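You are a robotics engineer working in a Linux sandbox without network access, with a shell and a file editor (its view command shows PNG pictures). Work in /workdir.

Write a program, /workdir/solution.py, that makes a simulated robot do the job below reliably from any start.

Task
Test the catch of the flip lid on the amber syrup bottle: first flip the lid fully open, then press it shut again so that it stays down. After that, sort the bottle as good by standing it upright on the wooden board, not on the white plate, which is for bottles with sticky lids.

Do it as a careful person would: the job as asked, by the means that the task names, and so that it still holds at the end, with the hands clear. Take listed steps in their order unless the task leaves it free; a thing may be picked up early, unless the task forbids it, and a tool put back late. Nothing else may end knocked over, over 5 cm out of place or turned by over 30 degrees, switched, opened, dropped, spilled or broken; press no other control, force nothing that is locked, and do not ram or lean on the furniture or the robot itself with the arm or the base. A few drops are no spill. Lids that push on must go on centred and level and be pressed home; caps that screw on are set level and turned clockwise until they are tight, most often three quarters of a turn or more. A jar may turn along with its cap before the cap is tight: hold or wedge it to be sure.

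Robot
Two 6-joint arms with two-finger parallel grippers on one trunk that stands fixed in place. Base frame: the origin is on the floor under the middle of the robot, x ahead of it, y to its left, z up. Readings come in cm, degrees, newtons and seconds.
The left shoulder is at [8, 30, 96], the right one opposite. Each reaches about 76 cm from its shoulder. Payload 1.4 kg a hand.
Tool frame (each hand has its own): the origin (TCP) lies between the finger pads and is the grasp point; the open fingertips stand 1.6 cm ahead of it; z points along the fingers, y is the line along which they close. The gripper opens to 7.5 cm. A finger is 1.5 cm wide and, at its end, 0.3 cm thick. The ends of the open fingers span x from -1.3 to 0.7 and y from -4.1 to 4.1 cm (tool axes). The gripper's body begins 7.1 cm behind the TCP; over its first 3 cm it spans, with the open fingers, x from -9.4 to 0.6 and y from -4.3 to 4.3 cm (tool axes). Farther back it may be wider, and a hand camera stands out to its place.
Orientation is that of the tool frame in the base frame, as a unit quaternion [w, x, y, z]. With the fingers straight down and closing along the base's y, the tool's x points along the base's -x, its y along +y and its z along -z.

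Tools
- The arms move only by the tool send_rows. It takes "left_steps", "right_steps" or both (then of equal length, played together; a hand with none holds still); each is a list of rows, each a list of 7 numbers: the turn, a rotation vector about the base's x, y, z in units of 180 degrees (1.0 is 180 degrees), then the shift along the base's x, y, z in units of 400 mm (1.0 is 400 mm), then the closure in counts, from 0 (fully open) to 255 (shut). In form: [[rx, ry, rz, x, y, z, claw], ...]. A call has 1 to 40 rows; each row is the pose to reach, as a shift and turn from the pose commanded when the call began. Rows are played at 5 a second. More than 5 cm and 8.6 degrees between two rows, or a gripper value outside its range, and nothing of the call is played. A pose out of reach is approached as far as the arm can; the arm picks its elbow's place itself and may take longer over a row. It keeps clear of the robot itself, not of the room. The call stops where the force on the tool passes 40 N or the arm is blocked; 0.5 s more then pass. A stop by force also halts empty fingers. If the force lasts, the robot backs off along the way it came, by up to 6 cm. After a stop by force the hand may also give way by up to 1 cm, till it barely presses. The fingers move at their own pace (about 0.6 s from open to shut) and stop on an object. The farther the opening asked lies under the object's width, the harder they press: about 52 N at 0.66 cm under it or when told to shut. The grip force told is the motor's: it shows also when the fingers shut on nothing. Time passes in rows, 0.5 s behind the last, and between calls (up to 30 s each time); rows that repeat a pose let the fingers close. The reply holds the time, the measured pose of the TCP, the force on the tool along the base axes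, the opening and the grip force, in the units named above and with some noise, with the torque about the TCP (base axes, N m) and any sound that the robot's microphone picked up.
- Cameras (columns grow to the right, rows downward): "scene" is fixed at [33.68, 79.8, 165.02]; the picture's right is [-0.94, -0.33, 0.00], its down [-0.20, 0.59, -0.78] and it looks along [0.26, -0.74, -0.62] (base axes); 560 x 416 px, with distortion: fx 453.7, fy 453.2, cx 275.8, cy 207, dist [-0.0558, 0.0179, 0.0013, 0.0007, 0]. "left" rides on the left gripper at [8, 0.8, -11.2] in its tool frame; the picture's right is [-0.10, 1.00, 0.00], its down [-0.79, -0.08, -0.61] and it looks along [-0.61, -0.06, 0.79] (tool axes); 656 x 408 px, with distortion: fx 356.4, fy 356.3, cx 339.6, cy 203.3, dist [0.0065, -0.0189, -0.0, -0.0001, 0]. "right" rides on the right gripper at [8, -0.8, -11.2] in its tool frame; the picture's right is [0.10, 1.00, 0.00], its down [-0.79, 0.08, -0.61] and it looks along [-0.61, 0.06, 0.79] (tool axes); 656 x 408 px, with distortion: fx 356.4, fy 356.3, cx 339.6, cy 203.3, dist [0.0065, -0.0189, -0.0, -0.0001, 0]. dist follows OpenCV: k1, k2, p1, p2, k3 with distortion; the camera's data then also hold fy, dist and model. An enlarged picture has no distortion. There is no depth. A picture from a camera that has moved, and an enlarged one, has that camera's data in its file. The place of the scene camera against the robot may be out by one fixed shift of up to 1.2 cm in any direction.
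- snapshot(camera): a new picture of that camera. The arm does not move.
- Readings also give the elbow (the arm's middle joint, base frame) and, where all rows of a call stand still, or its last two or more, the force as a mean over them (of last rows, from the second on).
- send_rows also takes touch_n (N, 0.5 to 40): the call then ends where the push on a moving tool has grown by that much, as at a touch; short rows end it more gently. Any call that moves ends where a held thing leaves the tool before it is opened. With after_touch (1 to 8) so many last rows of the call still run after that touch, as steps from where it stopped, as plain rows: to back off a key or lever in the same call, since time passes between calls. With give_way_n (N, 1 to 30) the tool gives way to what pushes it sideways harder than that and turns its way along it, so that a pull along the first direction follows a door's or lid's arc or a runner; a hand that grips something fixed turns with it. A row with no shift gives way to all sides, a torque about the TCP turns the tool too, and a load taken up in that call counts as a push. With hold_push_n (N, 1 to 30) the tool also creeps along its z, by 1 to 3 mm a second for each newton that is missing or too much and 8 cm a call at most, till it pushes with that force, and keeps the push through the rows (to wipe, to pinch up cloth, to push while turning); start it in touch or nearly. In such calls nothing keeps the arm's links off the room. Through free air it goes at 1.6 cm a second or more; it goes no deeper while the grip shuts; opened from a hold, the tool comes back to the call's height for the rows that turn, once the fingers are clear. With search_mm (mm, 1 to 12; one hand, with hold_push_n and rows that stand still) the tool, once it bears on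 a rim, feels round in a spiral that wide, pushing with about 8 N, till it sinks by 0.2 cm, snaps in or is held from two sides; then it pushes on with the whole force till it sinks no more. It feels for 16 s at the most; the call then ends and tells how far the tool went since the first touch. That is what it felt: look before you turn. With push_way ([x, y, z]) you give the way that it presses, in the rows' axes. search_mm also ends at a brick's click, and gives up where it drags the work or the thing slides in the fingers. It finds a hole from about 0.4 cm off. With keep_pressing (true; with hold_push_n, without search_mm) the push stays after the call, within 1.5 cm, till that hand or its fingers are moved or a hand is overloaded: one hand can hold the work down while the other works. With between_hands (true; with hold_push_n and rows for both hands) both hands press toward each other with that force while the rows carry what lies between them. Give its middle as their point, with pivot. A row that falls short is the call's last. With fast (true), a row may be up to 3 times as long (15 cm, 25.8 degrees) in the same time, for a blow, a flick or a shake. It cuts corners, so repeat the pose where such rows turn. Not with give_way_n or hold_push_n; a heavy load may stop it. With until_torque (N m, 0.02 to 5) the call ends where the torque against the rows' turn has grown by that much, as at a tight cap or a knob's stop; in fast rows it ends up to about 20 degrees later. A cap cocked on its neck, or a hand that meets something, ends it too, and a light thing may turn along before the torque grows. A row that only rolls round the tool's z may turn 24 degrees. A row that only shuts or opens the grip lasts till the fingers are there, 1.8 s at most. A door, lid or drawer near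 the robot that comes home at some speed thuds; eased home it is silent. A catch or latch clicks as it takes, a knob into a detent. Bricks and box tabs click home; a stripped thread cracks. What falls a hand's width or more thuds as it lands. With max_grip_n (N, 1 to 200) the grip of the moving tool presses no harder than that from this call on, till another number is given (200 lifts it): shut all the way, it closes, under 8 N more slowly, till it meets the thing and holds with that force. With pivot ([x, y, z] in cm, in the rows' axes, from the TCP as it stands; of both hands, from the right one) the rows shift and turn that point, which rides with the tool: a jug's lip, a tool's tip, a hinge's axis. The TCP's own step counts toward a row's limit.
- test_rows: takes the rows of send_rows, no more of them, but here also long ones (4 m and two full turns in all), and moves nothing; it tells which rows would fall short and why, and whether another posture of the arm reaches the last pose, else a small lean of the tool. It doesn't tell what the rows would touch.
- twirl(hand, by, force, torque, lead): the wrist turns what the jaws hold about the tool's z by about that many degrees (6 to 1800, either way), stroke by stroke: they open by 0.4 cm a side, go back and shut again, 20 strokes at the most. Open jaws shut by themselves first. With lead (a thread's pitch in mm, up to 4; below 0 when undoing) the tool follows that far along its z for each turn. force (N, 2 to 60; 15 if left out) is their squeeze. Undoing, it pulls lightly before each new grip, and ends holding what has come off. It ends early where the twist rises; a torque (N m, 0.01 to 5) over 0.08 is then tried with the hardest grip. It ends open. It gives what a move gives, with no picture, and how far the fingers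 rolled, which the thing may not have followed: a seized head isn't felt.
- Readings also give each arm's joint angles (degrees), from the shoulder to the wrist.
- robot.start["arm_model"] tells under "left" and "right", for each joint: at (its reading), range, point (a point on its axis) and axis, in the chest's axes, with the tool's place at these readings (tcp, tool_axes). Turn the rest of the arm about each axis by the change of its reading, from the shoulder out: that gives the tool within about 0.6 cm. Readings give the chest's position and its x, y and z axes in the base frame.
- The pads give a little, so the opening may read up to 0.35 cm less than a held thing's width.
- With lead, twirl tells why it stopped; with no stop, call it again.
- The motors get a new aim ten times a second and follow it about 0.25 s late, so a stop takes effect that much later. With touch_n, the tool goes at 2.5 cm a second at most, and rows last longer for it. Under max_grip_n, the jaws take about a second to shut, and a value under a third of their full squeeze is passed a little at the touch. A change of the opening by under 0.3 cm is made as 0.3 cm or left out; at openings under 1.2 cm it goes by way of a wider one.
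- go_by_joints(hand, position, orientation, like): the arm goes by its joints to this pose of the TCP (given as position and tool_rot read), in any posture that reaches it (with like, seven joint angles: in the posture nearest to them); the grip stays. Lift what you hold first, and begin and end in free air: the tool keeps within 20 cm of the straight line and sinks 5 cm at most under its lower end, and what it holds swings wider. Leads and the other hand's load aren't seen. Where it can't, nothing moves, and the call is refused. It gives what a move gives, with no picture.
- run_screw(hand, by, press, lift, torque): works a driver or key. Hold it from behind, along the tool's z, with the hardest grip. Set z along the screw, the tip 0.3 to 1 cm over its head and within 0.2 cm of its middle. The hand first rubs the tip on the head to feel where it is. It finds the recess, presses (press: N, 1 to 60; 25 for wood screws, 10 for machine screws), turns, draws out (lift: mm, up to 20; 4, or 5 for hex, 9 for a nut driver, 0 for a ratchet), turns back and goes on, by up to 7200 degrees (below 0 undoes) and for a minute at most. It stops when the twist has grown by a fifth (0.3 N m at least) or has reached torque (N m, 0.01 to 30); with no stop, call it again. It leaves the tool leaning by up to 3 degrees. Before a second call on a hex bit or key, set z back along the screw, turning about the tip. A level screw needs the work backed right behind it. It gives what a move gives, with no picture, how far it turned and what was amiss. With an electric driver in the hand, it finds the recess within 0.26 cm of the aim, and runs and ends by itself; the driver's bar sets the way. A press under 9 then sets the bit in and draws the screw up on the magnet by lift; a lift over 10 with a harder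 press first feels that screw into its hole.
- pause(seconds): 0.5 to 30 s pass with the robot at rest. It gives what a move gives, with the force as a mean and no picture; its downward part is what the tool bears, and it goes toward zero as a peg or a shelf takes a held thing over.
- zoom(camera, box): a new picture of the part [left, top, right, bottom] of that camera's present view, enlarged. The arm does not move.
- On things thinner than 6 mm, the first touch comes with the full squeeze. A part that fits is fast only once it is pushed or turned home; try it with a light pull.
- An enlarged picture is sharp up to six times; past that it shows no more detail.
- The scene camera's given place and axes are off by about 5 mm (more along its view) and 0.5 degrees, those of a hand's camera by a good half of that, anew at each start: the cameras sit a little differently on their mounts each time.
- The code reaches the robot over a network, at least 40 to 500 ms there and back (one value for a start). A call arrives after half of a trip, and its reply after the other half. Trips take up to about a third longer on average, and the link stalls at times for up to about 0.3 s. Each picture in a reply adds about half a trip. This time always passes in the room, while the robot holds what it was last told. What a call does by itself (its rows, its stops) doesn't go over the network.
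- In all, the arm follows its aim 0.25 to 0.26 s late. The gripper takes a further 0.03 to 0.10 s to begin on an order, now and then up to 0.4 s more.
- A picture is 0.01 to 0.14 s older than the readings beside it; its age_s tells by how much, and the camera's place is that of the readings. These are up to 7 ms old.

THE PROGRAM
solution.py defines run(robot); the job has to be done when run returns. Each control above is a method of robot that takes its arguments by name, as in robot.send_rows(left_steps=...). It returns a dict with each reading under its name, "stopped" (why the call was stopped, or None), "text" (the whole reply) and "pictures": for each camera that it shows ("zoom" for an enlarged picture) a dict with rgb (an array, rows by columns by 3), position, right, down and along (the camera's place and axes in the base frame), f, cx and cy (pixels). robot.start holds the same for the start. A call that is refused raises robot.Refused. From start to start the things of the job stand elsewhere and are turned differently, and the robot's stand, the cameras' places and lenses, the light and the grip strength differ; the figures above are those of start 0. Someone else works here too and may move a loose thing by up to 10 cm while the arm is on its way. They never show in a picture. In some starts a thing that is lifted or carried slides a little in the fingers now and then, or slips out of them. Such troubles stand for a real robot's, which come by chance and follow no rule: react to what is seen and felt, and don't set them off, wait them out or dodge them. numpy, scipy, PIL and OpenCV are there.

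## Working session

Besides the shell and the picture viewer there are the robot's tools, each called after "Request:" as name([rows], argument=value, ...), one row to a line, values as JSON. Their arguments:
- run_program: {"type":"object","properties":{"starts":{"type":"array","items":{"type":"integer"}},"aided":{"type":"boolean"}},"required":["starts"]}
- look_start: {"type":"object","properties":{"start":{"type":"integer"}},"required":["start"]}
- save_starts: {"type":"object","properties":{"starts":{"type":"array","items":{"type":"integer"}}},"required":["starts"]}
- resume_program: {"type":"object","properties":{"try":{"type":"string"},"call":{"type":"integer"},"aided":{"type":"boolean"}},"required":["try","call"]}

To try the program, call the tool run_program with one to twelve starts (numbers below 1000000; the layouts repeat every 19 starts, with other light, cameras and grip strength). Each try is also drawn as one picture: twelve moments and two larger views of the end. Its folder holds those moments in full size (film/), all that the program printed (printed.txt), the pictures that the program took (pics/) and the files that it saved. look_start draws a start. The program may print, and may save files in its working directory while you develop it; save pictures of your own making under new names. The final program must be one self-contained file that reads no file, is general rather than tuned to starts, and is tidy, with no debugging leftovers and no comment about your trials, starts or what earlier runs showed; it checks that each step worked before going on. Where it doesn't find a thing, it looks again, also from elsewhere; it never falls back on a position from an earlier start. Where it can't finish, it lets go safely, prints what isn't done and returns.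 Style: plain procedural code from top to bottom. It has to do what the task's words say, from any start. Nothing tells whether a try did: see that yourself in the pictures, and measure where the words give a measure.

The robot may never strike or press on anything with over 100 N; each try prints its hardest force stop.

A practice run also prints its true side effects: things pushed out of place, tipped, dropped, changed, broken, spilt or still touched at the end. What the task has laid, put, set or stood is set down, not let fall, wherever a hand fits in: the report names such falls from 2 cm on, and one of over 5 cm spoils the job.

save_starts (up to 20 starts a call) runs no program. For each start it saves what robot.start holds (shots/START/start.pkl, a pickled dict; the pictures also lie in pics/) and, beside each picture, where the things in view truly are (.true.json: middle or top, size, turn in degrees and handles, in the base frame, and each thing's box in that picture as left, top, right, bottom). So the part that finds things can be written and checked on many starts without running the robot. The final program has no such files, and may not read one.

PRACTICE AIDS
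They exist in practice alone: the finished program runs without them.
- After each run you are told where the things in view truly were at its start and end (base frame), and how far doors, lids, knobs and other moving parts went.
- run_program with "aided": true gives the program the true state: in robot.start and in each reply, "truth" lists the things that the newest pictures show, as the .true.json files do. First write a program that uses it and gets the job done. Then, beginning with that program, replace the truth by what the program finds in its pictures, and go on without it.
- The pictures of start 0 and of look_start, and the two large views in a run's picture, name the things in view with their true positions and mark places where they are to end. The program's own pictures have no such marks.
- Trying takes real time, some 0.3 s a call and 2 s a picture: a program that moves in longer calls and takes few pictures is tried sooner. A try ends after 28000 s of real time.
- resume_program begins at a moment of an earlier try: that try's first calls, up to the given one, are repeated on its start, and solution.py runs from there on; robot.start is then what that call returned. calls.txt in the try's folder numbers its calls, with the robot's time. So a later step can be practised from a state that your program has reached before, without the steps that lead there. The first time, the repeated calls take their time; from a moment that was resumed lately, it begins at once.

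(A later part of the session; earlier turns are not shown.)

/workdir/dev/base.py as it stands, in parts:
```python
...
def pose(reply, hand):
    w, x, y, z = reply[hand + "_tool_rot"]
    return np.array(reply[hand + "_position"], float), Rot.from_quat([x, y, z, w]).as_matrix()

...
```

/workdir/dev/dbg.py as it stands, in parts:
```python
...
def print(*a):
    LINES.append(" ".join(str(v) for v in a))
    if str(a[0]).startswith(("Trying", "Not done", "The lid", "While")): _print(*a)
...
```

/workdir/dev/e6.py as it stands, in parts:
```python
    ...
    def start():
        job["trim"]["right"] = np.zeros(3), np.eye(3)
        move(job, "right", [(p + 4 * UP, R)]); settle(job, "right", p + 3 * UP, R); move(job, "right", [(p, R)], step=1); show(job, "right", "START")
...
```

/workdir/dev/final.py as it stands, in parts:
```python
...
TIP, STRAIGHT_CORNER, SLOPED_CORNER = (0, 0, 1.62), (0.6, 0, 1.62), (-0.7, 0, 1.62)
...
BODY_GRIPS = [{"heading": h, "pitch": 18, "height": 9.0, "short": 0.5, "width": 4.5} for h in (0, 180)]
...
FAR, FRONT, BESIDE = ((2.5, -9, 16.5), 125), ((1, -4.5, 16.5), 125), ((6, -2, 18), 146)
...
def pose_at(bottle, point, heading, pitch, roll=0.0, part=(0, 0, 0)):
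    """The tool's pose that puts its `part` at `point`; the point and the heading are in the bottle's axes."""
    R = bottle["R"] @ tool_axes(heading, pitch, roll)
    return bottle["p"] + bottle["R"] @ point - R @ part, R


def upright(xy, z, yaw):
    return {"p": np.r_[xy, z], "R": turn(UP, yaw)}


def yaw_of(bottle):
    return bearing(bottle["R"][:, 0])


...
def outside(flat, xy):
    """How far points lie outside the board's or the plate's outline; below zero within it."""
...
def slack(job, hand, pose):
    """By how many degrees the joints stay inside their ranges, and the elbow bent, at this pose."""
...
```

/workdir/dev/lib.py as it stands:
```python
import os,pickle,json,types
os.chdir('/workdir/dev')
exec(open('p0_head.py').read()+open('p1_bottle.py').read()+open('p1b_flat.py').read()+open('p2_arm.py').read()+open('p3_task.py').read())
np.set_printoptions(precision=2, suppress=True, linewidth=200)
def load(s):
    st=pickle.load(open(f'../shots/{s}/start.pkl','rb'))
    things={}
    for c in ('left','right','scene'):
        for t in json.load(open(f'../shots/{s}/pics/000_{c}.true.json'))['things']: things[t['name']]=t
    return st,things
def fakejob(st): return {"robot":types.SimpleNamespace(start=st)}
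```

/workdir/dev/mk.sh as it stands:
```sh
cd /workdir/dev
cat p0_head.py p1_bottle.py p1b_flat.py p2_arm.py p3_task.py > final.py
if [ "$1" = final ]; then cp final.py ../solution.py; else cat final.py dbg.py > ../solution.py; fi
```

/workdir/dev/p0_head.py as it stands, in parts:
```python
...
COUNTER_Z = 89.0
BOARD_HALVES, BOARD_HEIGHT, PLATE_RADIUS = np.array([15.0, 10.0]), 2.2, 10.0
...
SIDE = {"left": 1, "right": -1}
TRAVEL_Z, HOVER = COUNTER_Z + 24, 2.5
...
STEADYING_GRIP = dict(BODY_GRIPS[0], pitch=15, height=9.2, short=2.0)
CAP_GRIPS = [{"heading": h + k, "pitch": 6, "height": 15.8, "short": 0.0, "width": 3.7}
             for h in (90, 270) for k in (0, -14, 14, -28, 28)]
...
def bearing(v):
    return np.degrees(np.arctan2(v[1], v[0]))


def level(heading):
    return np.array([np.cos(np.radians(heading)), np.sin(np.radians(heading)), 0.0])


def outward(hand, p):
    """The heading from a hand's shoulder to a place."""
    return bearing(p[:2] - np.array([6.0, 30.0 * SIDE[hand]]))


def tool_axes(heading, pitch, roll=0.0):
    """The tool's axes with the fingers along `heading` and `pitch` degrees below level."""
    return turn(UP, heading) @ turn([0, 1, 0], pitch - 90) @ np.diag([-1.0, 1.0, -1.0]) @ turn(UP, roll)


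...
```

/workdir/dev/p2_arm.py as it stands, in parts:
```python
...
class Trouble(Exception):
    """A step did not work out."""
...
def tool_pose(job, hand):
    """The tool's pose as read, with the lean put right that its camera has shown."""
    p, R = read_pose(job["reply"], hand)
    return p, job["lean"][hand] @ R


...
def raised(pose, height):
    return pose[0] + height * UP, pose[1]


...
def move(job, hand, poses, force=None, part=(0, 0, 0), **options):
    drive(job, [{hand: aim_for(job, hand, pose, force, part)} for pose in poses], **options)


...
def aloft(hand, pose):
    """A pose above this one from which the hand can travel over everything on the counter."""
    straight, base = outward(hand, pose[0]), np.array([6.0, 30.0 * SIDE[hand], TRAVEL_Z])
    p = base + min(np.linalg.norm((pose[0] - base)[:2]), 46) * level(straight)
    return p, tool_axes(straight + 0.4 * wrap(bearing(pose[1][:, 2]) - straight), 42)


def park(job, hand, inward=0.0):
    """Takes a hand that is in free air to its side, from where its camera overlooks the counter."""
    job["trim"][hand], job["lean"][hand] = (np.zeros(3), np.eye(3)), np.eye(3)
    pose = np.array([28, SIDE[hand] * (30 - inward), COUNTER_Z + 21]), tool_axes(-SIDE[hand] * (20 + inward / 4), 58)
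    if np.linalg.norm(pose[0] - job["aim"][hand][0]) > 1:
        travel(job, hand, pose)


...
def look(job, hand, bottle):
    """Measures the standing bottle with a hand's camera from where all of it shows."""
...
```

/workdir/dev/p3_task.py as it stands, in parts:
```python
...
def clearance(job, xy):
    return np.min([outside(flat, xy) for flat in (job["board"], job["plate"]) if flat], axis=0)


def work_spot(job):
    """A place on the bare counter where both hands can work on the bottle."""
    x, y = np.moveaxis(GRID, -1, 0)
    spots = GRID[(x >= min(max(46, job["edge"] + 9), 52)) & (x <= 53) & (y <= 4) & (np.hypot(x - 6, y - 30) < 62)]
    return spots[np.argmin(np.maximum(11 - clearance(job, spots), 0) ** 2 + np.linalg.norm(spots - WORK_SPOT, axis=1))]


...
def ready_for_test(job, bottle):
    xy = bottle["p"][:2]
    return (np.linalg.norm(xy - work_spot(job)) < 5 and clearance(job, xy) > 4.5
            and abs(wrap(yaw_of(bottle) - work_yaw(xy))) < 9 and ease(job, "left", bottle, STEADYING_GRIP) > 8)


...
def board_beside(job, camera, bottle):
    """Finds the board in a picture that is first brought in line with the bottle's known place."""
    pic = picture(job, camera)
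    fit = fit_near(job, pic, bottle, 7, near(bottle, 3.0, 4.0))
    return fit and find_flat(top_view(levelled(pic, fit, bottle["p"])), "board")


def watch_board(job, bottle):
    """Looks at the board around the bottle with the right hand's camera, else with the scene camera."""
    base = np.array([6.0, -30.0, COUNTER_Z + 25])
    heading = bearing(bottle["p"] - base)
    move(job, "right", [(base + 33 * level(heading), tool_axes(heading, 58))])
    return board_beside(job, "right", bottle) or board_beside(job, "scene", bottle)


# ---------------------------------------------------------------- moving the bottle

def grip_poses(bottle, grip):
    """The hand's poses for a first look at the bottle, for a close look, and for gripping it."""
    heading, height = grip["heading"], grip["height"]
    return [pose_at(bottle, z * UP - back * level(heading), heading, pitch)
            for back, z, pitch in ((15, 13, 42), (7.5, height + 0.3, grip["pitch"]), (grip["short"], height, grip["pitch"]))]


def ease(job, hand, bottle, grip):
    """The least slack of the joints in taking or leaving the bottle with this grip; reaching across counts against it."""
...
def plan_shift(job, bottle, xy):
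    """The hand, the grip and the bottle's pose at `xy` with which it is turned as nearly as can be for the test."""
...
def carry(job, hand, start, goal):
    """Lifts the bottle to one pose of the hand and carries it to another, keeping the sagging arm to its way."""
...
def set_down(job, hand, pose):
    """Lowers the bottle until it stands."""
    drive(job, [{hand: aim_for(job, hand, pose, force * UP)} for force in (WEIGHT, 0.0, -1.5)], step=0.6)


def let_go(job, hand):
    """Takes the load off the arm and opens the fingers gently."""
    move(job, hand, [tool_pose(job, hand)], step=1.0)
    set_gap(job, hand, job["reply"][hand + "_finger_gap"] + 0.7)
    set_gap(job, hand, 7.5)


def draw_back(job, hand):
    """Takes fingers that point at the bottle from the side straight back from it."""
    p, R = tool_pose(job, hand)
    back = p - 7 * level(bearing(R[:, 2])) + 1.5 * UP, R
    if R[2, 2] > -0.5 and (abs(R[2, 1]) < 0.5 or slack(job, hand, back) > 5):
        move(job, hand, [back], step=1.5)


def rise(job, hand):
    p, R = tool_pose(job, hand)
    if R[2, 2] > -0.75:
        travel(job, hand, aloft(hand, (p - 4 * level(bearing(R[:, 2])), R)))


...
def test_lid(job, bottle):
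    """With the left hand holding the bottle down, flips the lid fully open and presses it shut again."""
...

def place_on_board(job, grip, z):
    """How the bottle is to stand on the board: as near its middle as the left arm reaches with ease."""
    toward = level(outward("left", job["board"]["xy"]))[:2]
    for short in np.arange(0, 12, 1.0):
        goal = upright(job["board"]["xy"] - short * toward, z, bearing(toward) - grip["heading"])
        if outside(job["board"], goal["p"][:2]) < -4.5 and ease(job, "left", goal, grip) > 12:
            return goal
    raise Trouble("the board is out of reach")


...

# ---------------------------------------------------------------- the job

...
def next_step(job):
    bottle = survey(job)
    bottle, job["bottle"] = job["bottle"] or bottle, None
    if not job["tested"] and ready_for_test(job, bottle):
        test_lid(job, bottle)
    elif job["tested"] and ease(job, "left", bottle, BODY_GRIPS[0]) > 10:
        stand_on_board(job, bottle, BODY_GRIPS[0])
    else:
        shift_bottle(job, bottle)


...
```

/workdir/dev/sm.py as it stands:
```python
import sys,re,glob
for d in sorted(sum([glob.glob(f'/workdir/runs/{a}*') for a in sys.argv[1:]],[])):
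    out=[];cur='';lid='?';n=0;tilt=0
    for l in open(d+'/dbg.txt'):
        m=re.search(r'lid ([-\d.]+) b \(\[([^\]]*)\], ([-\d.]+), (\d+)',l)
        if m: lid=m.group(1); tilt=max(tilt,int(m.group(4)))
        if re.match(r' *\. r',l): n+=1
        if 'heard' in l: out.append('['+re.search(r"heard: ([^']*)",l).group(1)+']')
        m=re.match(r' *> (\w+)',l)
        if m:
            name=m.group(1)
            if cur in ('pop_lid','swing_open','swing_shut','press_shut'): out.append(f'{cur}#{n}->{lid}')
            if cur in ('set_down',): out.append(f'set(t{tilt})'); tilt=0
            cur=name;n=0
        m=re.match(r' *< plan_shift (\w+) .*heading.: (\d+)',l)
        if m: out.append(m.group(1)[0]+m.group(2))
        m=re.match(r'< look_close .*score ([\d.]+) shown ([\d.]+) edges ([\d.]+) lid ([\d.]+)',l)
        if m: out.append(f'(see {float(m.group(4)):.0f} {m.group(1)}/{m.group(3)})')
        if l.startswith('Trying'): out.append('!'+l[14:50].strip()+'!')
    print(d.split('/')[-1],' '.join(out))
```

Request:
run_program(starts=[53,54,55,56,57,58,59,60,61,62,63,64])

```text
start 53: the program ran to its end; ended at 306 s after 156 calls; force stops 0; side effects: none; picture: runs/018_start53/film.png
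truly, at the start (base frame, cm): cane syrup bottle flip lid middle [51.9, -8.2, 106.1], turned to -0.0 degrees (shut 0.0, open 150.0); cane syrup bottle middle [51.9, -8.2, 97.3], turned 84.0 degrees; cutting board middle [50.4, 16.1, 90.1], turned 120.0 degrees; side plate middle [48.2, -34.0, 90.0], turned 0.0 degrees; dish cabinet drawer middle [49.2, 2.5, 76.2], slid to 0.0 (shut 0.0, open 39.0)
truly, at the end (base frame, cm): cane syrup bottle flip lid middle [50.9, 15.6, 108.3], turned to -0.0 degrees (shut 0.0, open 150.0); cane syrup bottle middle [50.9, 15.6, 99.5], turned -15.0 degrees; cutting board middle [50.4, 16.1, 90.1], turned 120.0 degrees; side plate middle [48.2, -34.0, 90.0], turned 0.0 degrees
truly, parts that move: cane syrup bottle flip lid turns from 0 (shut) to 150 (open) degrees: -0 at the start, -0 to 150 on the way, -0 at the end; dish cabinet drawer slides from 0 (shut) to 390 (open) mm: 0 at the start, 0 to 0 on the way, 0 at the end
The lid was flipped open and pressed shut, and the bottle stands on the board.

start 54: the program ran to its end; ended at 247 s after 129 calls; force stops 0; side effects: none; picture: runs/018_start54/film.png
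truly, at the start (base frame, cm): cane syrup bottle flip lid middle [54.9, 6.2, 106.1], turned to -0.0 degrees (shut 0.0, open 150.0); cane syrup bottle middle [54.9, 6.2, 97.3], turned -5.0 degrees; cutting board middle [65.3, 29.6, 90.1], turned -72.0 degrees; dish cabinet drawer middle [49.2, 7.5, 76.2], slid to 0.0 (shut 0.0, open 39.0); side plate middle [55.0, -20.9, 90.0], turned 0.0 degrees
truly, at the end (base frame, cm): cane syrup bottle flip lid middle [65.4, 32.5, 108.3], turned to -0.0 degrees (shut 0.0, open 150.0); cane syrup bottle middle [65.4, 32.5, 99.5], turned 5.0 degrees; cutting board middle [65.3, 29.6, 90.1], turned -72.0 degrees; side plate middle [55.0, -20.9, 90.0], turned 0.0 degrees
truly, parts that move: cane syrup bottle flip lid turns from 0 (shut) to 150 (open) degrees: -0 at the start, -0 to 150 on the way, -0 at the end; dish cabinet drawer slides from 0 (shut) to 390 (open) mm: 0 at the start, 0 to 0 on the way, 0 at the end
The lid was flipped open and pressed shut, and the bottle stands on the board.

start 55: the program ran to its end; ended at 356 s after 183 calls; force stops 0; side effects: none; picture: runs/018_start55/film.png
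truly, at the start (base frame, cm): cane syrup bottle flip lid middle [51.5, -16.3, 106.1], turned to -0.0 degrees (shut 0.0, open 150.0); cane syrup bottle middle [51.5, -16.3, 97.3], turned 125.0 degrees; cutting board middle [61.1, 12.3, 90.1], turned 15.0 degrees; side plate middle [60.0, -34.2, 90.0], turned 0.0 degrees; dish cabinet drawer middle [54.2, -2.5, 76.2], slid to 0.0 (shut 0.0, open 39.0)
truly, at the end (base frame, cm): cane syrup bottle flip lid middle [59.6, 12.6, 108.3], turned to -0.0 degrees (shut 0.0, open 150.0); cane syrup bottle middle [59.6, 12.6, 99.5], turned -17.0 degrees; cutting board middle [61.1, 12.3, 90.1], turned 15.0 degrees; side plate middle [60.0, -34.2, 90.0], turned 0.0 degrees
truly, parts that move: cane syrup bottle flip lid turns from 0 (shut) to 150 (open) degrees: -0 at the start, -0 to 150 on the way, -0 at the end; dish cabinet drawer slides from 0 (shut) to 390 (open) mm: 0 at the start, 0 to 0 on the way, 0 at the end
The lid was flipped open and pressed shut, and the bottle stands on the board.

start 56: the program ran to its end; ended at 245 s after 137 calls; force stops 0; side effects: none; picture: runs/018_start56/film.png
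truly, at the start (base frame, cm): cane syrup bottle flip lid middle [59.7, 0.6, 106.1], turned to -0.0 degrees (shut 0.0, open 150.0); cane syrup bottle middle [59.7, 0.6, 97.3], turned -8.0 degrees; cutting board middle [71.0, 30.4, 90.1], turned 92.0 degrees; side plate middle [60.0, -23.1, 90.0], turned 0.0 degrees; dish cabinet drawer middle [54.2, 2.5, 76.2], slid to 0.0 (shut 0.0, open 39.0)
truly, at the end (base frame, cm): cane syrup bottle flip lid middle [72.2, 30.4, 108.3], turned to -0.0 degrees (shut 0.0, open 150.0); cane syrup bottle middle [72.2, 30.4, 99.5], turned 0.0 degrees; cutting board middle [71.0, 30.4, 90.1], turned 92.0 degrees; side plate middle [60.0, -23.1, 90.0], turned 0.0 degrees
truly, parts that move: cane syrup bottle flip lid turns from 0 (shut) to 150 (open) degrees: -0 at the start, -0 to 150 on the way, -0 at the end; dish cabinet drawer slides from 0 (shut) to 390 (open) mm: 0 at the start, 0 to 0 on the way, 0 at the end
The lid was flipped open and pressed shut, and the bottle stands on the board.

start 57: the program ran to its end; ended at 280 s after 157 calls; force stops 0; side effects: none; picture: runs/018_start57/film.png
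truly, at the start (base frame, cm): cane syrup bottle flip lid middle [61.3, -3.2, 106.1], turned to -0.0 degrees (shut 0.0, open 150.0); cane syrup bottle middle [61.3, -3.2, 97.3], turned 38.0 degrees; cutting board middle [59.1, 26.1, 90.1], turned -116.0 degrees; dish cabinet drawer middle [54.2, 7.5, 76.2], slid to 0.0 (shut 0.0, open 39.0); side plate middle [70.0, -29.0, 90.0], turned 0.0 degrees
truly, at the end (base frame, cm): cane syrup bottle flip lid middle [58.6, 27.4, 108.3], turned to -0.0 degrees (shut 0.0, open 150.0); cane syrup bottle middle [58.6, 27.5, 99.5], turned -6.0 degrees; cutting board middle [59.1, 26.1, 90.1], turned -116.0 degrees
truly, parts that move: cane syrup bottle flip lid turns from 0 (shut) to 150 (open) degrees: -0 at the start, -0 to 150 on the way, -0 at the end; dish cabinet drawer slides from 0 (shut) to 390 (open) mm: 0 at the start, 0 to 0 on the way, 0 at the end
The lid was flipped open and pressed shut, and the bottle stands on the board.

start 58: the program ran to its end; ended at 429 s after 236 calls; force stops 0; side effects: none; picture: runs/018_start58/film.png
truly, at the start (base frame, cm): cane syrup bottle flip lid middle [50.7, -11.8, 106.1], turned to -0.0 degrees (shut 0.0, open 150.0); cane syrup bottle middle [50.7, -11.8, 97.3], turned 96.0 degrees; cutting board middle [63.1, 16.4, 90.1], turned -159.0 degrees; side plate middle [57.1, -34.0, 90.0], turned 0.0 degrees; dish cabinet drawer middle [59.2, 2.5, 76.2], slid to 0.0 (shut 0.0, open 39.0)
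truly, at the end (base frame, cm): cane syrup bottle flip lid middle [65.5, 17.9, 108.3], turned to -0.0 degrees (shut 0.0, open 150.0); cane syrup bottle middle [65.5, 17.9, 99.5], turned -15.0 degrees; cutting board middle [63.1, 16.4, 90.1], turned -159.0 degrees; side plate middle [57.1, -34.0, 90.0], turned 0.0 degrees
truly, parts that move: cane syrup bottle flip lid turns from 0 (shut) to 150 (open) degrees: -0 at the start, -0 to 150 on the way, -0 at the end; dish cabinet drawer slides from 0 (shut) to 390 (open) mm: 0 at the start, 0 to 0 on the way, 0 at the end
Trying again: the bottle has slid in the fingers
The lid was flipped open and pressed shut, and the bottle stands on the board.

start 59: the program ran to its end; ended at 271 s after 139 calls; force stops 0; side effects: none; picture: runs/018_start59/film.png
truly, at the start (base frame, cm): cane syrup bottle flip lid middle [48.8, -16.1, 106.1], turned to -0.0 degrees (shut 0.0, open 150.0); cane syrup bottle middle [48.8, -16.1, 97.3], turned -90.0 degrees; cutting board middle [55.1, 18.7, 90.1], turned 132.0 degrees; side plate middle [50.4, -39.0, 90.0], turned 0.0 degrees; dish cabinet drawer middle [54.2, -2.5, 76.2], slid to 0.0 (shut 0.0, open 39.0)
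truly, at the end (base frame, cm): cane syrup bottle flip lid middle [57.3, 20.3, 108.3], turned to -0.0 degrees (shut 0.0, open 150.0); cane syrup bottle middle [57.3, 20.3, 99.5], turned -10.0 degrees; cutting board middle [55.1, 18.7, 90.1], turned 132.0 degrees; side plate middle [50.4, -39.0, 90.0], turned 0.0 degrees
truly, parts that move: cane syrup bottle flip lid turns from 0 (shut) to 150 (open) degrees: -0 at the start, -0 to 150 on the way, -0 at the end; dish cabinet drawer slides from 0 (shut) to 390 (open) mm: 0 at the start, 0 to 0 on the way, 0 at the end
The lid was flipped open and pressed shut, and the bottle stands on the board.

start 60: the program ran to its end; ended at 227 s after 129 calls; force stops 0; side effects: none; picture: runs/018_start60/film.png
truly, at the start (base frame, cm): cane syrup bottle flip lid middle [48.8, -8.9, 106.1], turned to -0.0 degrees (shut 0.0, open 150.0); cane syrup bottle middle [48.8, -8.9, 97.3], turned -102.0 degrees; cutting board middle [68.7, 16.9, 90.1], turned 167.0 degrees; dish cabinet drawer middle [49.2, 2.5, 76.2], slid to 0.0 (shut 0.0, open 39.0); side plate middle [63.1, -34.0, 90.0], turned 0.0 degrees
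truly, at the end (base frame, cm): cane syrup bottle flip lid middle [69.6, 18.8, 108.3], turned to -0.0 degrees (shut 0.0, open 150.0); cane syrup bottle middle [69.6, 18.9, 99.5], turned -12.0 degrees; cutting board middle [68.7, 16.9, 90.1], turned 167.0 degrees; side plate middle [63.1, -34.0, 90.0], turned 0.0 degrees
truly, parts that move: cane syrup bottle flip lid turns from 0 (shut) to 150 (open) degrees: -0 at the start, -0 to 150 on the way, -0 at the end; dish cabinet drawer slides from 0 (shut) to 390 (open) mm: 0 at the start, 0 to 0 on the way, 0 at the end
The lid was flipped open and pressed shut, and the bottle stands on the board.

start 61: the program ran to its end; ended at 251 s after 135 calls; force stops 0; side effects: none; picture: runs/018_start61/film.png
truly, at the start (base frame, cm): cane syrup bottle flip lid middle [43.7, -14.4, 106.1], turned to -0.0 degrees (shut 0.0, open 150.0); cane syrup bottle middle [43.7, -14.4, 97.3], turned -177.0 degrees; cutting board middle [52.9, 22.0, 90.1], turned 93.0 degrees; side plate middle [48.1, -29.0, 90.0], turned 0.0 degrees; dish cabinet drawer middle [49.2, 7.5, 76.2], slid to 0.0 (shut 0.0, open 39.0)
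truly, at the end (base frame, cm): cane syrup bottle flip lid middle [52.2, 21.3, 108.3], turned to -0.0 degrees (shut 0.0, open 150.0); cane syrup bottle middle [52.2, 21.4, 99.5], turned -14.0 degrees; cutting board middle [52.9, 22.0, 90.1], turned 93.0 degrees; side plate middle [48.1, -29.0, 90.0], turned 0.0 degrees
truly, parts that move: cane syrup bottle flip lid turns from 0 (shut) to 150 (open) degrees: -0 at the start, -0 to 150 on the way, -0 at the end; dish cabinet drawer slides from 0 (shut) to 390 (open) mm: 0 at the start, 0 to 0 on the way, 0 at the end
The lid was flipped open and pressed shut, and the bottle stands on the board.

start 62: the program ran to its end; ended at 219 s after 136 calls; force stops 0; side effects: none; picture: runs/018_start62/film.png
truly, at the start (base frame, cm): cane syrup bottle flip lid middle [50.0, 1.3, 106.1], turned to -0.0 degrees (shut 0.0, open 150.0); cane syrup bottle middle [50.0, 1.3, 97.3], turned -99.0 degrees; cutting board middle [59.7, 24.8, 90.1], turned -79.0 degrees; side plate middle [65.0, -23.1, 90.0], turned 0.0 degrees; dish cabinet drawer middle [59.2, 2.5, 76.2], slid to 0.0 (shut 0.0, open 39.0)
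truly, at the end (base frame, cm): cane syrup bottle flip lid middle [59.5, 25.0, 108.3], turned to -0.0 degrees (shut 0.0, open 150.0); cane syrup bottle middle [59.5, 25.0, 99.5], turned -6.0 degrees; cutting board middle [59.7, 24.8, 90.1], turned -79.0 degrees; side plate middle [65.0, -23.1, 90.0], turned 0.0 degrees
truly, parts that move: cane syrup bottle flip lid turns from 0 (shut) to 150 (open) degrees: -0 at the start, -0 to 150 on the way, -0 at the end; dish cabinet drawer slides from 0 (shut) to 390 (open) mm: 0 at the start, 0 to 0 on the way, 0 at the end
The lid was flipped open and pressed shut, and the bottle stands on the board.

start 63: the program ran to its end; ended at 220 s after 131 calls; force stops 0; side effects: none; picture: runs/018_start63/film.png
truly, at the start (base frame, cm): cane syrup bottle flip lid middle [46.7, -11.4, 106.1], turned to -0.0 degrees (shut 0.0, open 150.0); cane syrup bottle middle [46.7, -11.4, 97.3], turned -143.0 degrees; cutting board middle [53.1, 17.6, 90.1], turned 24.0 degrees; side plate middle [60.0, -38.5, 90.0], turned 0.0 degrees; dish cabinet drawer middle [54.2, 2.5, 76.2], slid to 0.0 (shut 0.0, open 39.0)
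truly, at the end (base frame, cm): cane syrup bottle flip lid middle [52.8, 16.8, 108.3], turned to -0.0 degrees (shut 0.0, open 150.0); cane syrup bottle middle [52.8, 16.8, 99.5], turned -18.0 degrees; cutting board middle [53.1, 17.6, 90.1], turned 24.0 degrees; side plate middle [60.0, -38.5, 90.0], turned 0.0 degrees
truly, parts that move: cane syrup bottle flip lid turns from 0 (shut) to 150 (open) degrees: -0 at the start, -0 to 150 on the way, -0 at the end; dish cabinet drawer slides from 0 (shut) to 390 (open) mm: 0 at the start, 0 to 0 on the way, 0 at the end
The lid was flipped open and pressed shut, and the bottle stands on the board.

start 64: the program ran to its end; ended at 333 s after 196 calls; force stops 0; side effects: none; picture: runs/018_start64/film.png
truly, at the start (base frame, cm): cane syrup bottle flip lid middle [66.4, -10.0, 106.1], turned to -0.0 degrees (shut 0.0, open 150.0); cane syrup bottle middle [66.4, -10.0, 97.3], turned 88.0 degrees; cutting board middle [73.1, 15.3, 90.1], turned -39.0 degrees; dish cabinet drawer middle [54.2, 7.5, 76.2], slid to 0.0 (shut 0.0, open 39.0)
truly, at the end (base frame, cm): cane syrup bottle flip lid middle [73.3, 16.1, 108.3], turned to -0.0 degrees (shut 0.0, open 150.0); cane syrup bottle middle [73.4, 16.1, 99.5], turned -13.0 degrees; cutting board middle [73.1, 15.3, 90.1], turned -39.0 degrees
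truly, parts that move: cane syrup bottle flip lid turns from 0 (shut) to 150 (open) degrees: -0 at the start, -0 to 150 on the way, -0 at the end; dish cabinet drawer slides from 0 (shut) to 390 (open) mm: 0 at the start, 0 to 0 on the way, 0 at the end
Trying again: stopped in row 9 (right hand): the held thing left the tool; the commanded pose is now the measured one
The lid was flipped open and pressed shut, and the bottle stands on the board.
```

```bash
cd /workdir/dev; python3 sm.py 018 | sed 's/->?//g' | cut -c1-330; cd ../runs; for d in 018*; do echo $d $(grep -m1 "< survey" $d/dbg.txt | cut -c9-32) $(grep -m1 "< look " $d/dbg.txt | cut -c9-32); done; cat 018_start64/printed.txt | tail -8 | cut -c1-300
```

```text
018_start53 l270 set(t0) l0 set(t0) (see 0 0.77/0.66) (see 0 0.91/0.69) (see 0 0.79/0.70) pop_lid#14 (see 68 0.76/0.63) swing_open#11 (see 148 0.89/0.75) swing_shut#5 [click] press_shut#9 (see 0 0.88/0.64) set(t0)
018_start54 l0 set(t0) (see 0 0.86/0.70) (see 0 0.94/0.72) (see 0 0.88/0.69) pop_lid#13 (see 68 0.87/0.68) swing_open#10 (see 148 0.93/0.76) swing_shut#5 [click] press_shut#8 (see 0 0.92/0.75) set(t0)
018_start55 l180 set(t0) r180 set(t0) l76 set(t0) (see 0 0.79/0.65) (see 0 0.91/0.67) (see 0 0.78/0.65) pop_lid#15 (see 88 0.81/0.68) swing_open#10 (see 144 0.90/0.69) swing_shut#5 [click] press_shut#12 (see 0 0.90/0.65) set(t0)
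018_start56 l0 set(t0) (see 0 0.87/0.71) (see 0 0.93/0.62) (see 0 0.89/0.70) pop_lid#14 (see 70 0.88/0.67) swing_open#10 (see 146 0.91/0.68) swing_shut#5 [click] press_shut#10 (see 0 0.91/0.70) set(t0)
018_start57 r0 set(t0) l0 set(t0) (see 0 0.79/0.67) (see 0 0.90/0.75) (see 0 0.78/0.63) pop_lid#16 (see 150 0.79/0.63) swing_open#9 (see 148 0.87/0.66) swing_shut#5 [click] press_shut#13 (see 0 0.86/0.68) set(t0)
018_start58 l180 !the bottle has slid in the fingers! l256 set(t0) r0 set(t0) l0 set(t0) l0 set(t0) (see 0 0.80/0.68) (see 0 0.93/0.65) (see 0 0.79/0.68) pop_lid#13 (see 74 0.78/0.64) swing_open#9 (see 146 0.92/0.70) swing_shut#5 [click] press_shut#11 (see 0 0.90/0.63) set(t0)
018_start59 l0 set(t0) (see 0 0.87/0.66) (see 0 0.93/0.60) (see 0 0.87/0.64) pop_lid#15 (see 0 0.88/0.64) swing_open#10 (see 146 0.93/0.68) swing_shut#5 [click] press_shut#13 (see 0 0.92/0.68) set(t0)
018_start60 r90 set(t0) (see 0 0.79/0.64) (see 0 0.89/0.69) (see 0 0.81/0.63) pop_lid#15 (see 70 0.79/0.60) swing_open#10 (see 146 0.88/0.60) swing_shut#5 [click] press_shut#12 (see 0 0.88/0.67) set(t0)
018_start61 l76 set(t0) (see 0 0.90/0.72) (see 0 0.93/0.67) (see 0 0.89/0.69) pop_lid#14 (see 150 0.88/0.67) swing_open#10 (see 146 0.92/0.66) swing_shut#5 [click] press_shut#10 (see 0 0.92/0.69) set(t0)
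018_start62 r90 set(t0) (see 0 0.88/0.69) (see 0 0.93/0.64) (see 0 0.87/0.65) pop_lid#12 (see 78 0.88/0.66) swing_open#11 (see 148 0.92/0.68) swing_shut#5 [click] press_shut#10 (see 0 0.91/0.68) set(t0)
018_start63 l76 set(t0) (see 0 0.90/0.74) (see 0 0.95/0.72) (see 0 0.91/0.73) pop_lid#14 (see 82 0.89/0.72) swing_open#11 (see 148 0.93/0.72) swing_shut#6 [click] press_shut#11 (see 0 0.93/0.71) set(t0)
018_start64 r256 set(t0) r180 set(t0) r90 !stopped in row 9 (right hand): the h! l76 set(t0) (see 0 0.81/0.67) (see 0 0.93/0.73) (see 0 0.80/0.65) pop_lid#14 (see 68 0.80/0.60) swing_open#9 (see 146 0.91/0.60) swing_shut#5 [click] press_shut#12 (see 0 0.90/0.70) set(t0)
018_start53 [51.2 -8.55 89. ] yaw [51.85 -9.16 89.74] yaw
018_start54 [54.71 6.12 89. ] yaw [55.83 5.65 89.92] yaw
018_start55 [ 51.74 -19.23 89. ] [ 51.97 -16.82 89.29] y
018_start56 [60.63 -0.72 89. ] yaw [59.94 0.21 90.06] yaw
018_start57 [62.44 -2.44 89. ] yaw [62.55 -3.79 87.71] yaw
018_start58 [ 52.48 -10.95 89. ] [ 51.01 -12.63 89.9 ] y
018_start59 [ 47.48 -16.48 89. ] [ 48.54 -16.66 89.99] y
018_start60 [50.29 -7.67 89. ] yaw [49.37 -8.7 89.11] yaw
018_start61 [ 43.95 -16.66 89. ] [ 44.11 -14.57 88.99] y
018_start62 [51.04 0.23 89. ] yaw [49.93 1.79 89.16] yaw
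018_start63 [ 46.45 -12.52 89. ] [ 47.4 -12.06 89.79] y
018_start64 [67.95 -8.83 89. ] yaw [ 66.87 -10.02 89.5 ] y
Trying again: stopped in row 9 (right hand): the held thing left the tool; the commanded pose is now the measured one
The lid was flipped open and pressed shut, and the bottle stands on the board.
```

View /workdir/runs/018_start58/film.png

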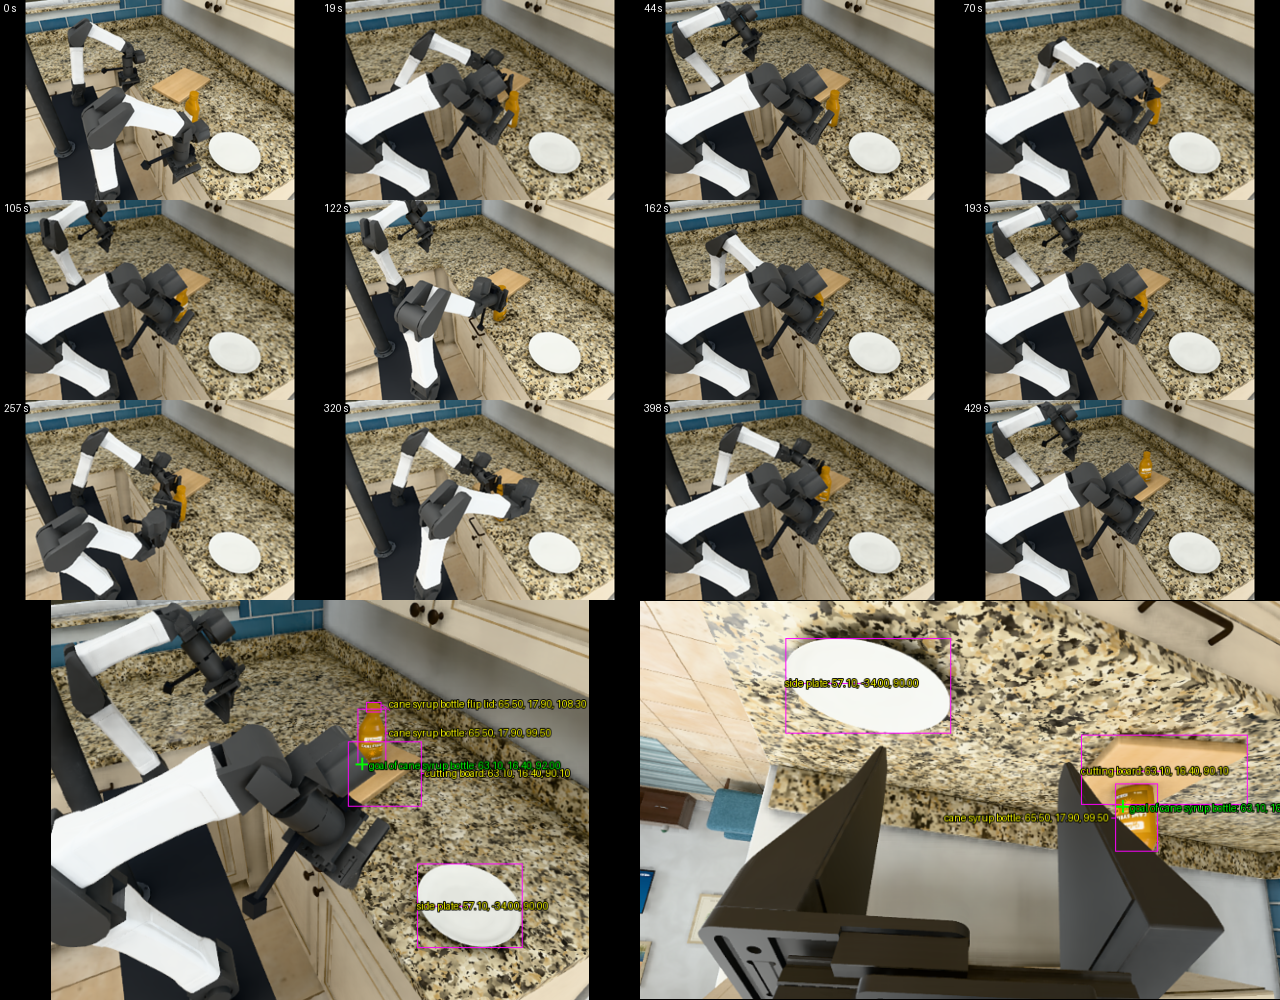

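```bash
cd /workdir/dev; nproc; cat > c1.py <<'E'
from lib import *
import sys
from multiprocessing import Pool
st,_=load(0)
def trial(seed):
    rng=np.random.default_rng(seed)
    job=dict(fakejob(st),lid=0.0,tried=[],edge=30,tested=False)
    while True:
        job['board']={'name':'board','xy':np.array([rng.uniform(48,76),rng.uniform(6,38)]),'yaw':rng.uniform(0,180)}
        job['plate']={'name':'plate','xy':np.array([rng.uniform(46,70),rng.uniform(-40,-18)]),'yaw':0}
        xy=np.array([rng.uniform(42,70),rng.uniform(-24,10)])
        if clearance(job,xy)>4.5 and outside(job['board'],job['plate']['xy'])>12: break
    b=upright(xy,89,rng.uniform(-180,180)); d=f"{xy} {yaw_of(b):.0f} B {job['board']['xy']} {job['board']['yaw']:.0f} P {job['plate']['xy']} spot {work_spot(job)} cl {clearance(job,work_spot(job)):.1f}"
    n=0
    try:
        while not ready_for_test(job,b):
            n+=1
            if n>6: return 'loop',d
            _,_,b=plan_shift(job,b,work_spot(job))
        sl=min(max(slack(job,'right',pose_at(b,v[0],v[1]-l,0,90,SLOPED_CORNER)) for l in (0,4,8)) for v in (FAR,FRONT,BESIDE))
        if sl<1: return f'right slack {sl:.0f}',d
        if ease(job,'left',b,BODY_GRIPS[0])<=10: return 'final ease',d
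        g=place_on_board(job,BODY_GRIPS[0],91.2)
    except Trouble as t: return str(t),d
    return n,d
if __name__=='__main__':
    import collections
    with Pool() as p: R=p.map(trial,range(int(sys.argv[1])))
    print(collections.Counter(r[0] for r in R))
    for r in R:
        if isinstance(r[0],str): print(r)
E
time OMP_NUM_THREADS=1 python3 c1.py 240
```

```text
2
Counter({1: 107, 2: 94, 3: 39})
real	1m36.932s
user	3m5.359s
sys	0m0.841s
```

```bash
cd /workdir/dev; mkdir -p old018; cp p?_*.py p1b_flat.py dbg.py old018/; python3 - <<'E'
s=open('p3_task.py').read()
old=s[s.index('def watch_board(job, bottle):'):s.index('# ---------------------------------------------------------------- moving the bottle')]
new='''def watch_board(job, hand, bottle):
    """Looks at the board around the bottle with a free hand's camera, else with the scene camera."""
    base = shoulder(hand, COUNTER_Z + 25)
    heading = bearing(bottle["p"] - base)
    move(job, hand, [(base + 33 * level(heading), tool_axes(heading, 58))])
    return board_beside(job, hand, bottle) or board_beside(job, "scene", bottle)


'''
s=s.replace(old,new)
old=s[s.index('def place_on_board('):s.index('# ---------------------------------------------------------------- the job')]
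new='''def place_on_board(job, hand, grip, z):
    """How the bottle is to stand on the board: as near its middle as the arm reaches with ease."""
    toward = level(outward(hand, job["board"]["xy"]))[:2]
    for short in np.arange(0, 12, 1.0):
        goal = upright(job["board"]["xy"] - short * toward, z, bearing(toward) - grip["heading"])
        if outside(job["board"], goal["p"][:2]) < -4.5 and ease(job, hand, goal, grip) > 12:
            return goal
    raise Trouble("the board is out of reach")


def stand_on_board(job, hand, bottle, grip):
    """Carries the bottle over the middle of the board, sets it down, and sees whether it stands well."""
    other, top = "right" if hand == "left" else "left", COUNTER_Z + BOARD_HEIGHT
    seen = take(job, hand, bottle, grip)
    here = raised(grip_poses(seen, grip)[2], top + HOVER - bottle["p"][2])
    for _ in range(4):
        goal = place_on_board(job, hand, grip, top + seen["p"][2] - bottle["p"][2])
        end = grip_poses(goal, grip)[2]
        carry(job, hand, here, raised(end, HOVER))
        here, last = raised(end, HOVER), job["board"]
        hanging = np.r_[goal["p"][:2], top] + tool_pose(job, hand)[0] - end[0]
        job["board"] = watch_board(job, other, dict(goal, p=hanging)) or last
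        if np.linalg.norm(job["board"]["xy"] - last["xy"]) < 2.5:
            break
    set_down(job, hand, end)
    let_go(job, hand)
    draw_back(job, hand)
    move(job, hand, [grip_poses(goal, grip)[0]])
    seen = look(job, hand, goal)
    rise(job, hand)
    park(job, hand)
    job["board"] = watch_board(job, other, dict(seen, p=np.r_[seen["p"][:2], top])) or job["board"]
    park(job, other)
    job["sorted"] = outside(job["board"], seen["p"][:2]) < -4


'''
s=s.replace(old,new)
s=s.replace('''    if not job["tested"] and ready_for_test(job, bottle):
        test_lid(job, bottle)
    elif job["tested"] and ease(job, "left", bottle, BODY_GRIPS[0]) > 10:
        stand_on_board(job, bottle, BODY_GRIPS[0])
''','''    hand, grip = ("left", BODY_GRIPS[0]) if job["board"]["xy"][1] > -4 else ("right", CAP_GRIPS[0])
    if not job["tested"] and ready_for_test(job, bottle):
        test_lid(job, bottle)
    elif job["tested"] and ease(job, hand, bottle, grip) > 10:
        stand_on_board(job, hand, bottle, grip)
''')
open('p3_task.py','w').write(s)
s=open('p0_head.py').read()
s=s.replace('''def outward(hand, p):
    """The heading from a hand's shoulder to a place."""
    return bearing(p[:2] - np.array([6.0, 30.0 * SIDE[hand]]))
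''','''def shoulder(hand, z=0.0):
    """The point at this height on the upright axis that an arm swings round."""
    return np.array([6.0, 30.0 * SIDE[hand], z])


def outward(hand, p):
    """The heading from a hand's shoulder to a place."""
    return bearing(p[:2] - shoulder(hand)[:2])
''')
open('p0_head.py','w').write(s)
s=open('p2_arm.py').read()
s=s.replace('''outward(hand, pose[0]), np.array([6.0, 30.0 * SIDE[hand], TRAVEL_Z])''','''outward(hand, pose[0]), shoulder(hand, TRAVEL_Z)''')
open('p2_arm.py','w').write(s)
E
cat > mkinj.py <<'E'
import pickle,numpy as np,sys
modes=eval(sys.argv[1])
keys={tuple(np.round(pickle.load(open(f'../shots/{s}/start.pkl','rb'))['pictures']['scene']['position'],1).tolist()):m for s,m in modes.items()}
open('../solution.py','a').write(f'''
KEYS={keys!r}
MODE=[None]; COUNT={{}}
def _nth(name):
    COUNT[name]=COUNT.get(name,0)+1; return COUNT[name]
def _off(hand_heading,along,side): return along*level(hand_heading)+side*level(hand_heading+90)
_take2=take
def take(job,hand,bottle,grip):
    m=MODE[0]
    if m[0]=='survey' and (m[3]=='first' and _nth('t')==1 or m[3]=='test' and grip is STEADYING_GRIP and _nth('t')==1 or m[3]=='final' and job['tested'] and _nth('t')==1):
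        bottle=dict(bottle,p=bottle['p']+_off(yaw_of(bottle)+grip['heading'],m[1],m[2])); print('INJECT',m)
    return _take2(job,hand,bottle,grip)
_sight2=sight
def sight(job,hand,bottle,grip):
    seen=_sight2(job,hand,bottle,grip); m=MODE[0]
    if m[0]=='sight' and (m[3]=='first' and _nth('s')==1 or m[3]=='test' and grip is STEADYING_GRIP and _nth('s')==1 or m[3]=='final' and job['tested'] and _nth('s')==1):
        seen=dict(seen,p=seen['p']+_off(yaw_of(seen)+grip['heading'],m[1],m[2])); print('INJECT',m)
    return seen
_sob=stand_on_board
def stand_on_board(job,*a):
    m=MODE[0]
    if m[0]=='board' and _nth('b')==1: job['board']=dict(job['board'],xy=job['board']['xy']+m[1:3]); print('INJECT',m)
    return _sob(job,*a)
def _abort(name):
    f=globals()[name]
    def g(job,*a):
        m=MODE[0]
        if m==('skip',name) and _nth(name)==1: print('INJECT',m); return
        out=f(job,*a)
        if m==('abort',name) and _nth(name)==1: raise Trouble('injected')
        return out
    globals()[name]=g
for _n in ('pop_lid','swing_open','swing_shut','press_shut'): _abort(_n)
_ff=find_flat
def find_flat(view,name):
    if MODE[0][0]!='swap': return _ff(view,name)
    f=_ff(view,'plate' if name=='board' else 'board')
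    return f and dict(f,name='board')
_run2=run
def run(robot):
    MODE[0]=KEYS.get(tuple(np.round(robot.start['pictures']['scene']['position'],1).tolist()),('none',))
    print('Trying mode',MODE[0])
    _run2(robot)
''')
E
bash mk.sh; python3 mkinj.py "{53:('survey',10,0,'first'),54:('survey',0,10,'first'),55:('sight',0,8,'first'),56:('sight',0,-4,'test'),57:('sight',-3,0,'final'),58:('board',-3,-9.5),59:('board',7,7),60:('abort','swing_open'),61:('abort','pop_lid'),62:('skip','press_shut'),63:('swap',),64:('sight',0,2.7,'first')}"; python3 -m py_compile ../solution.py && echo ok
```

```text
ok
```

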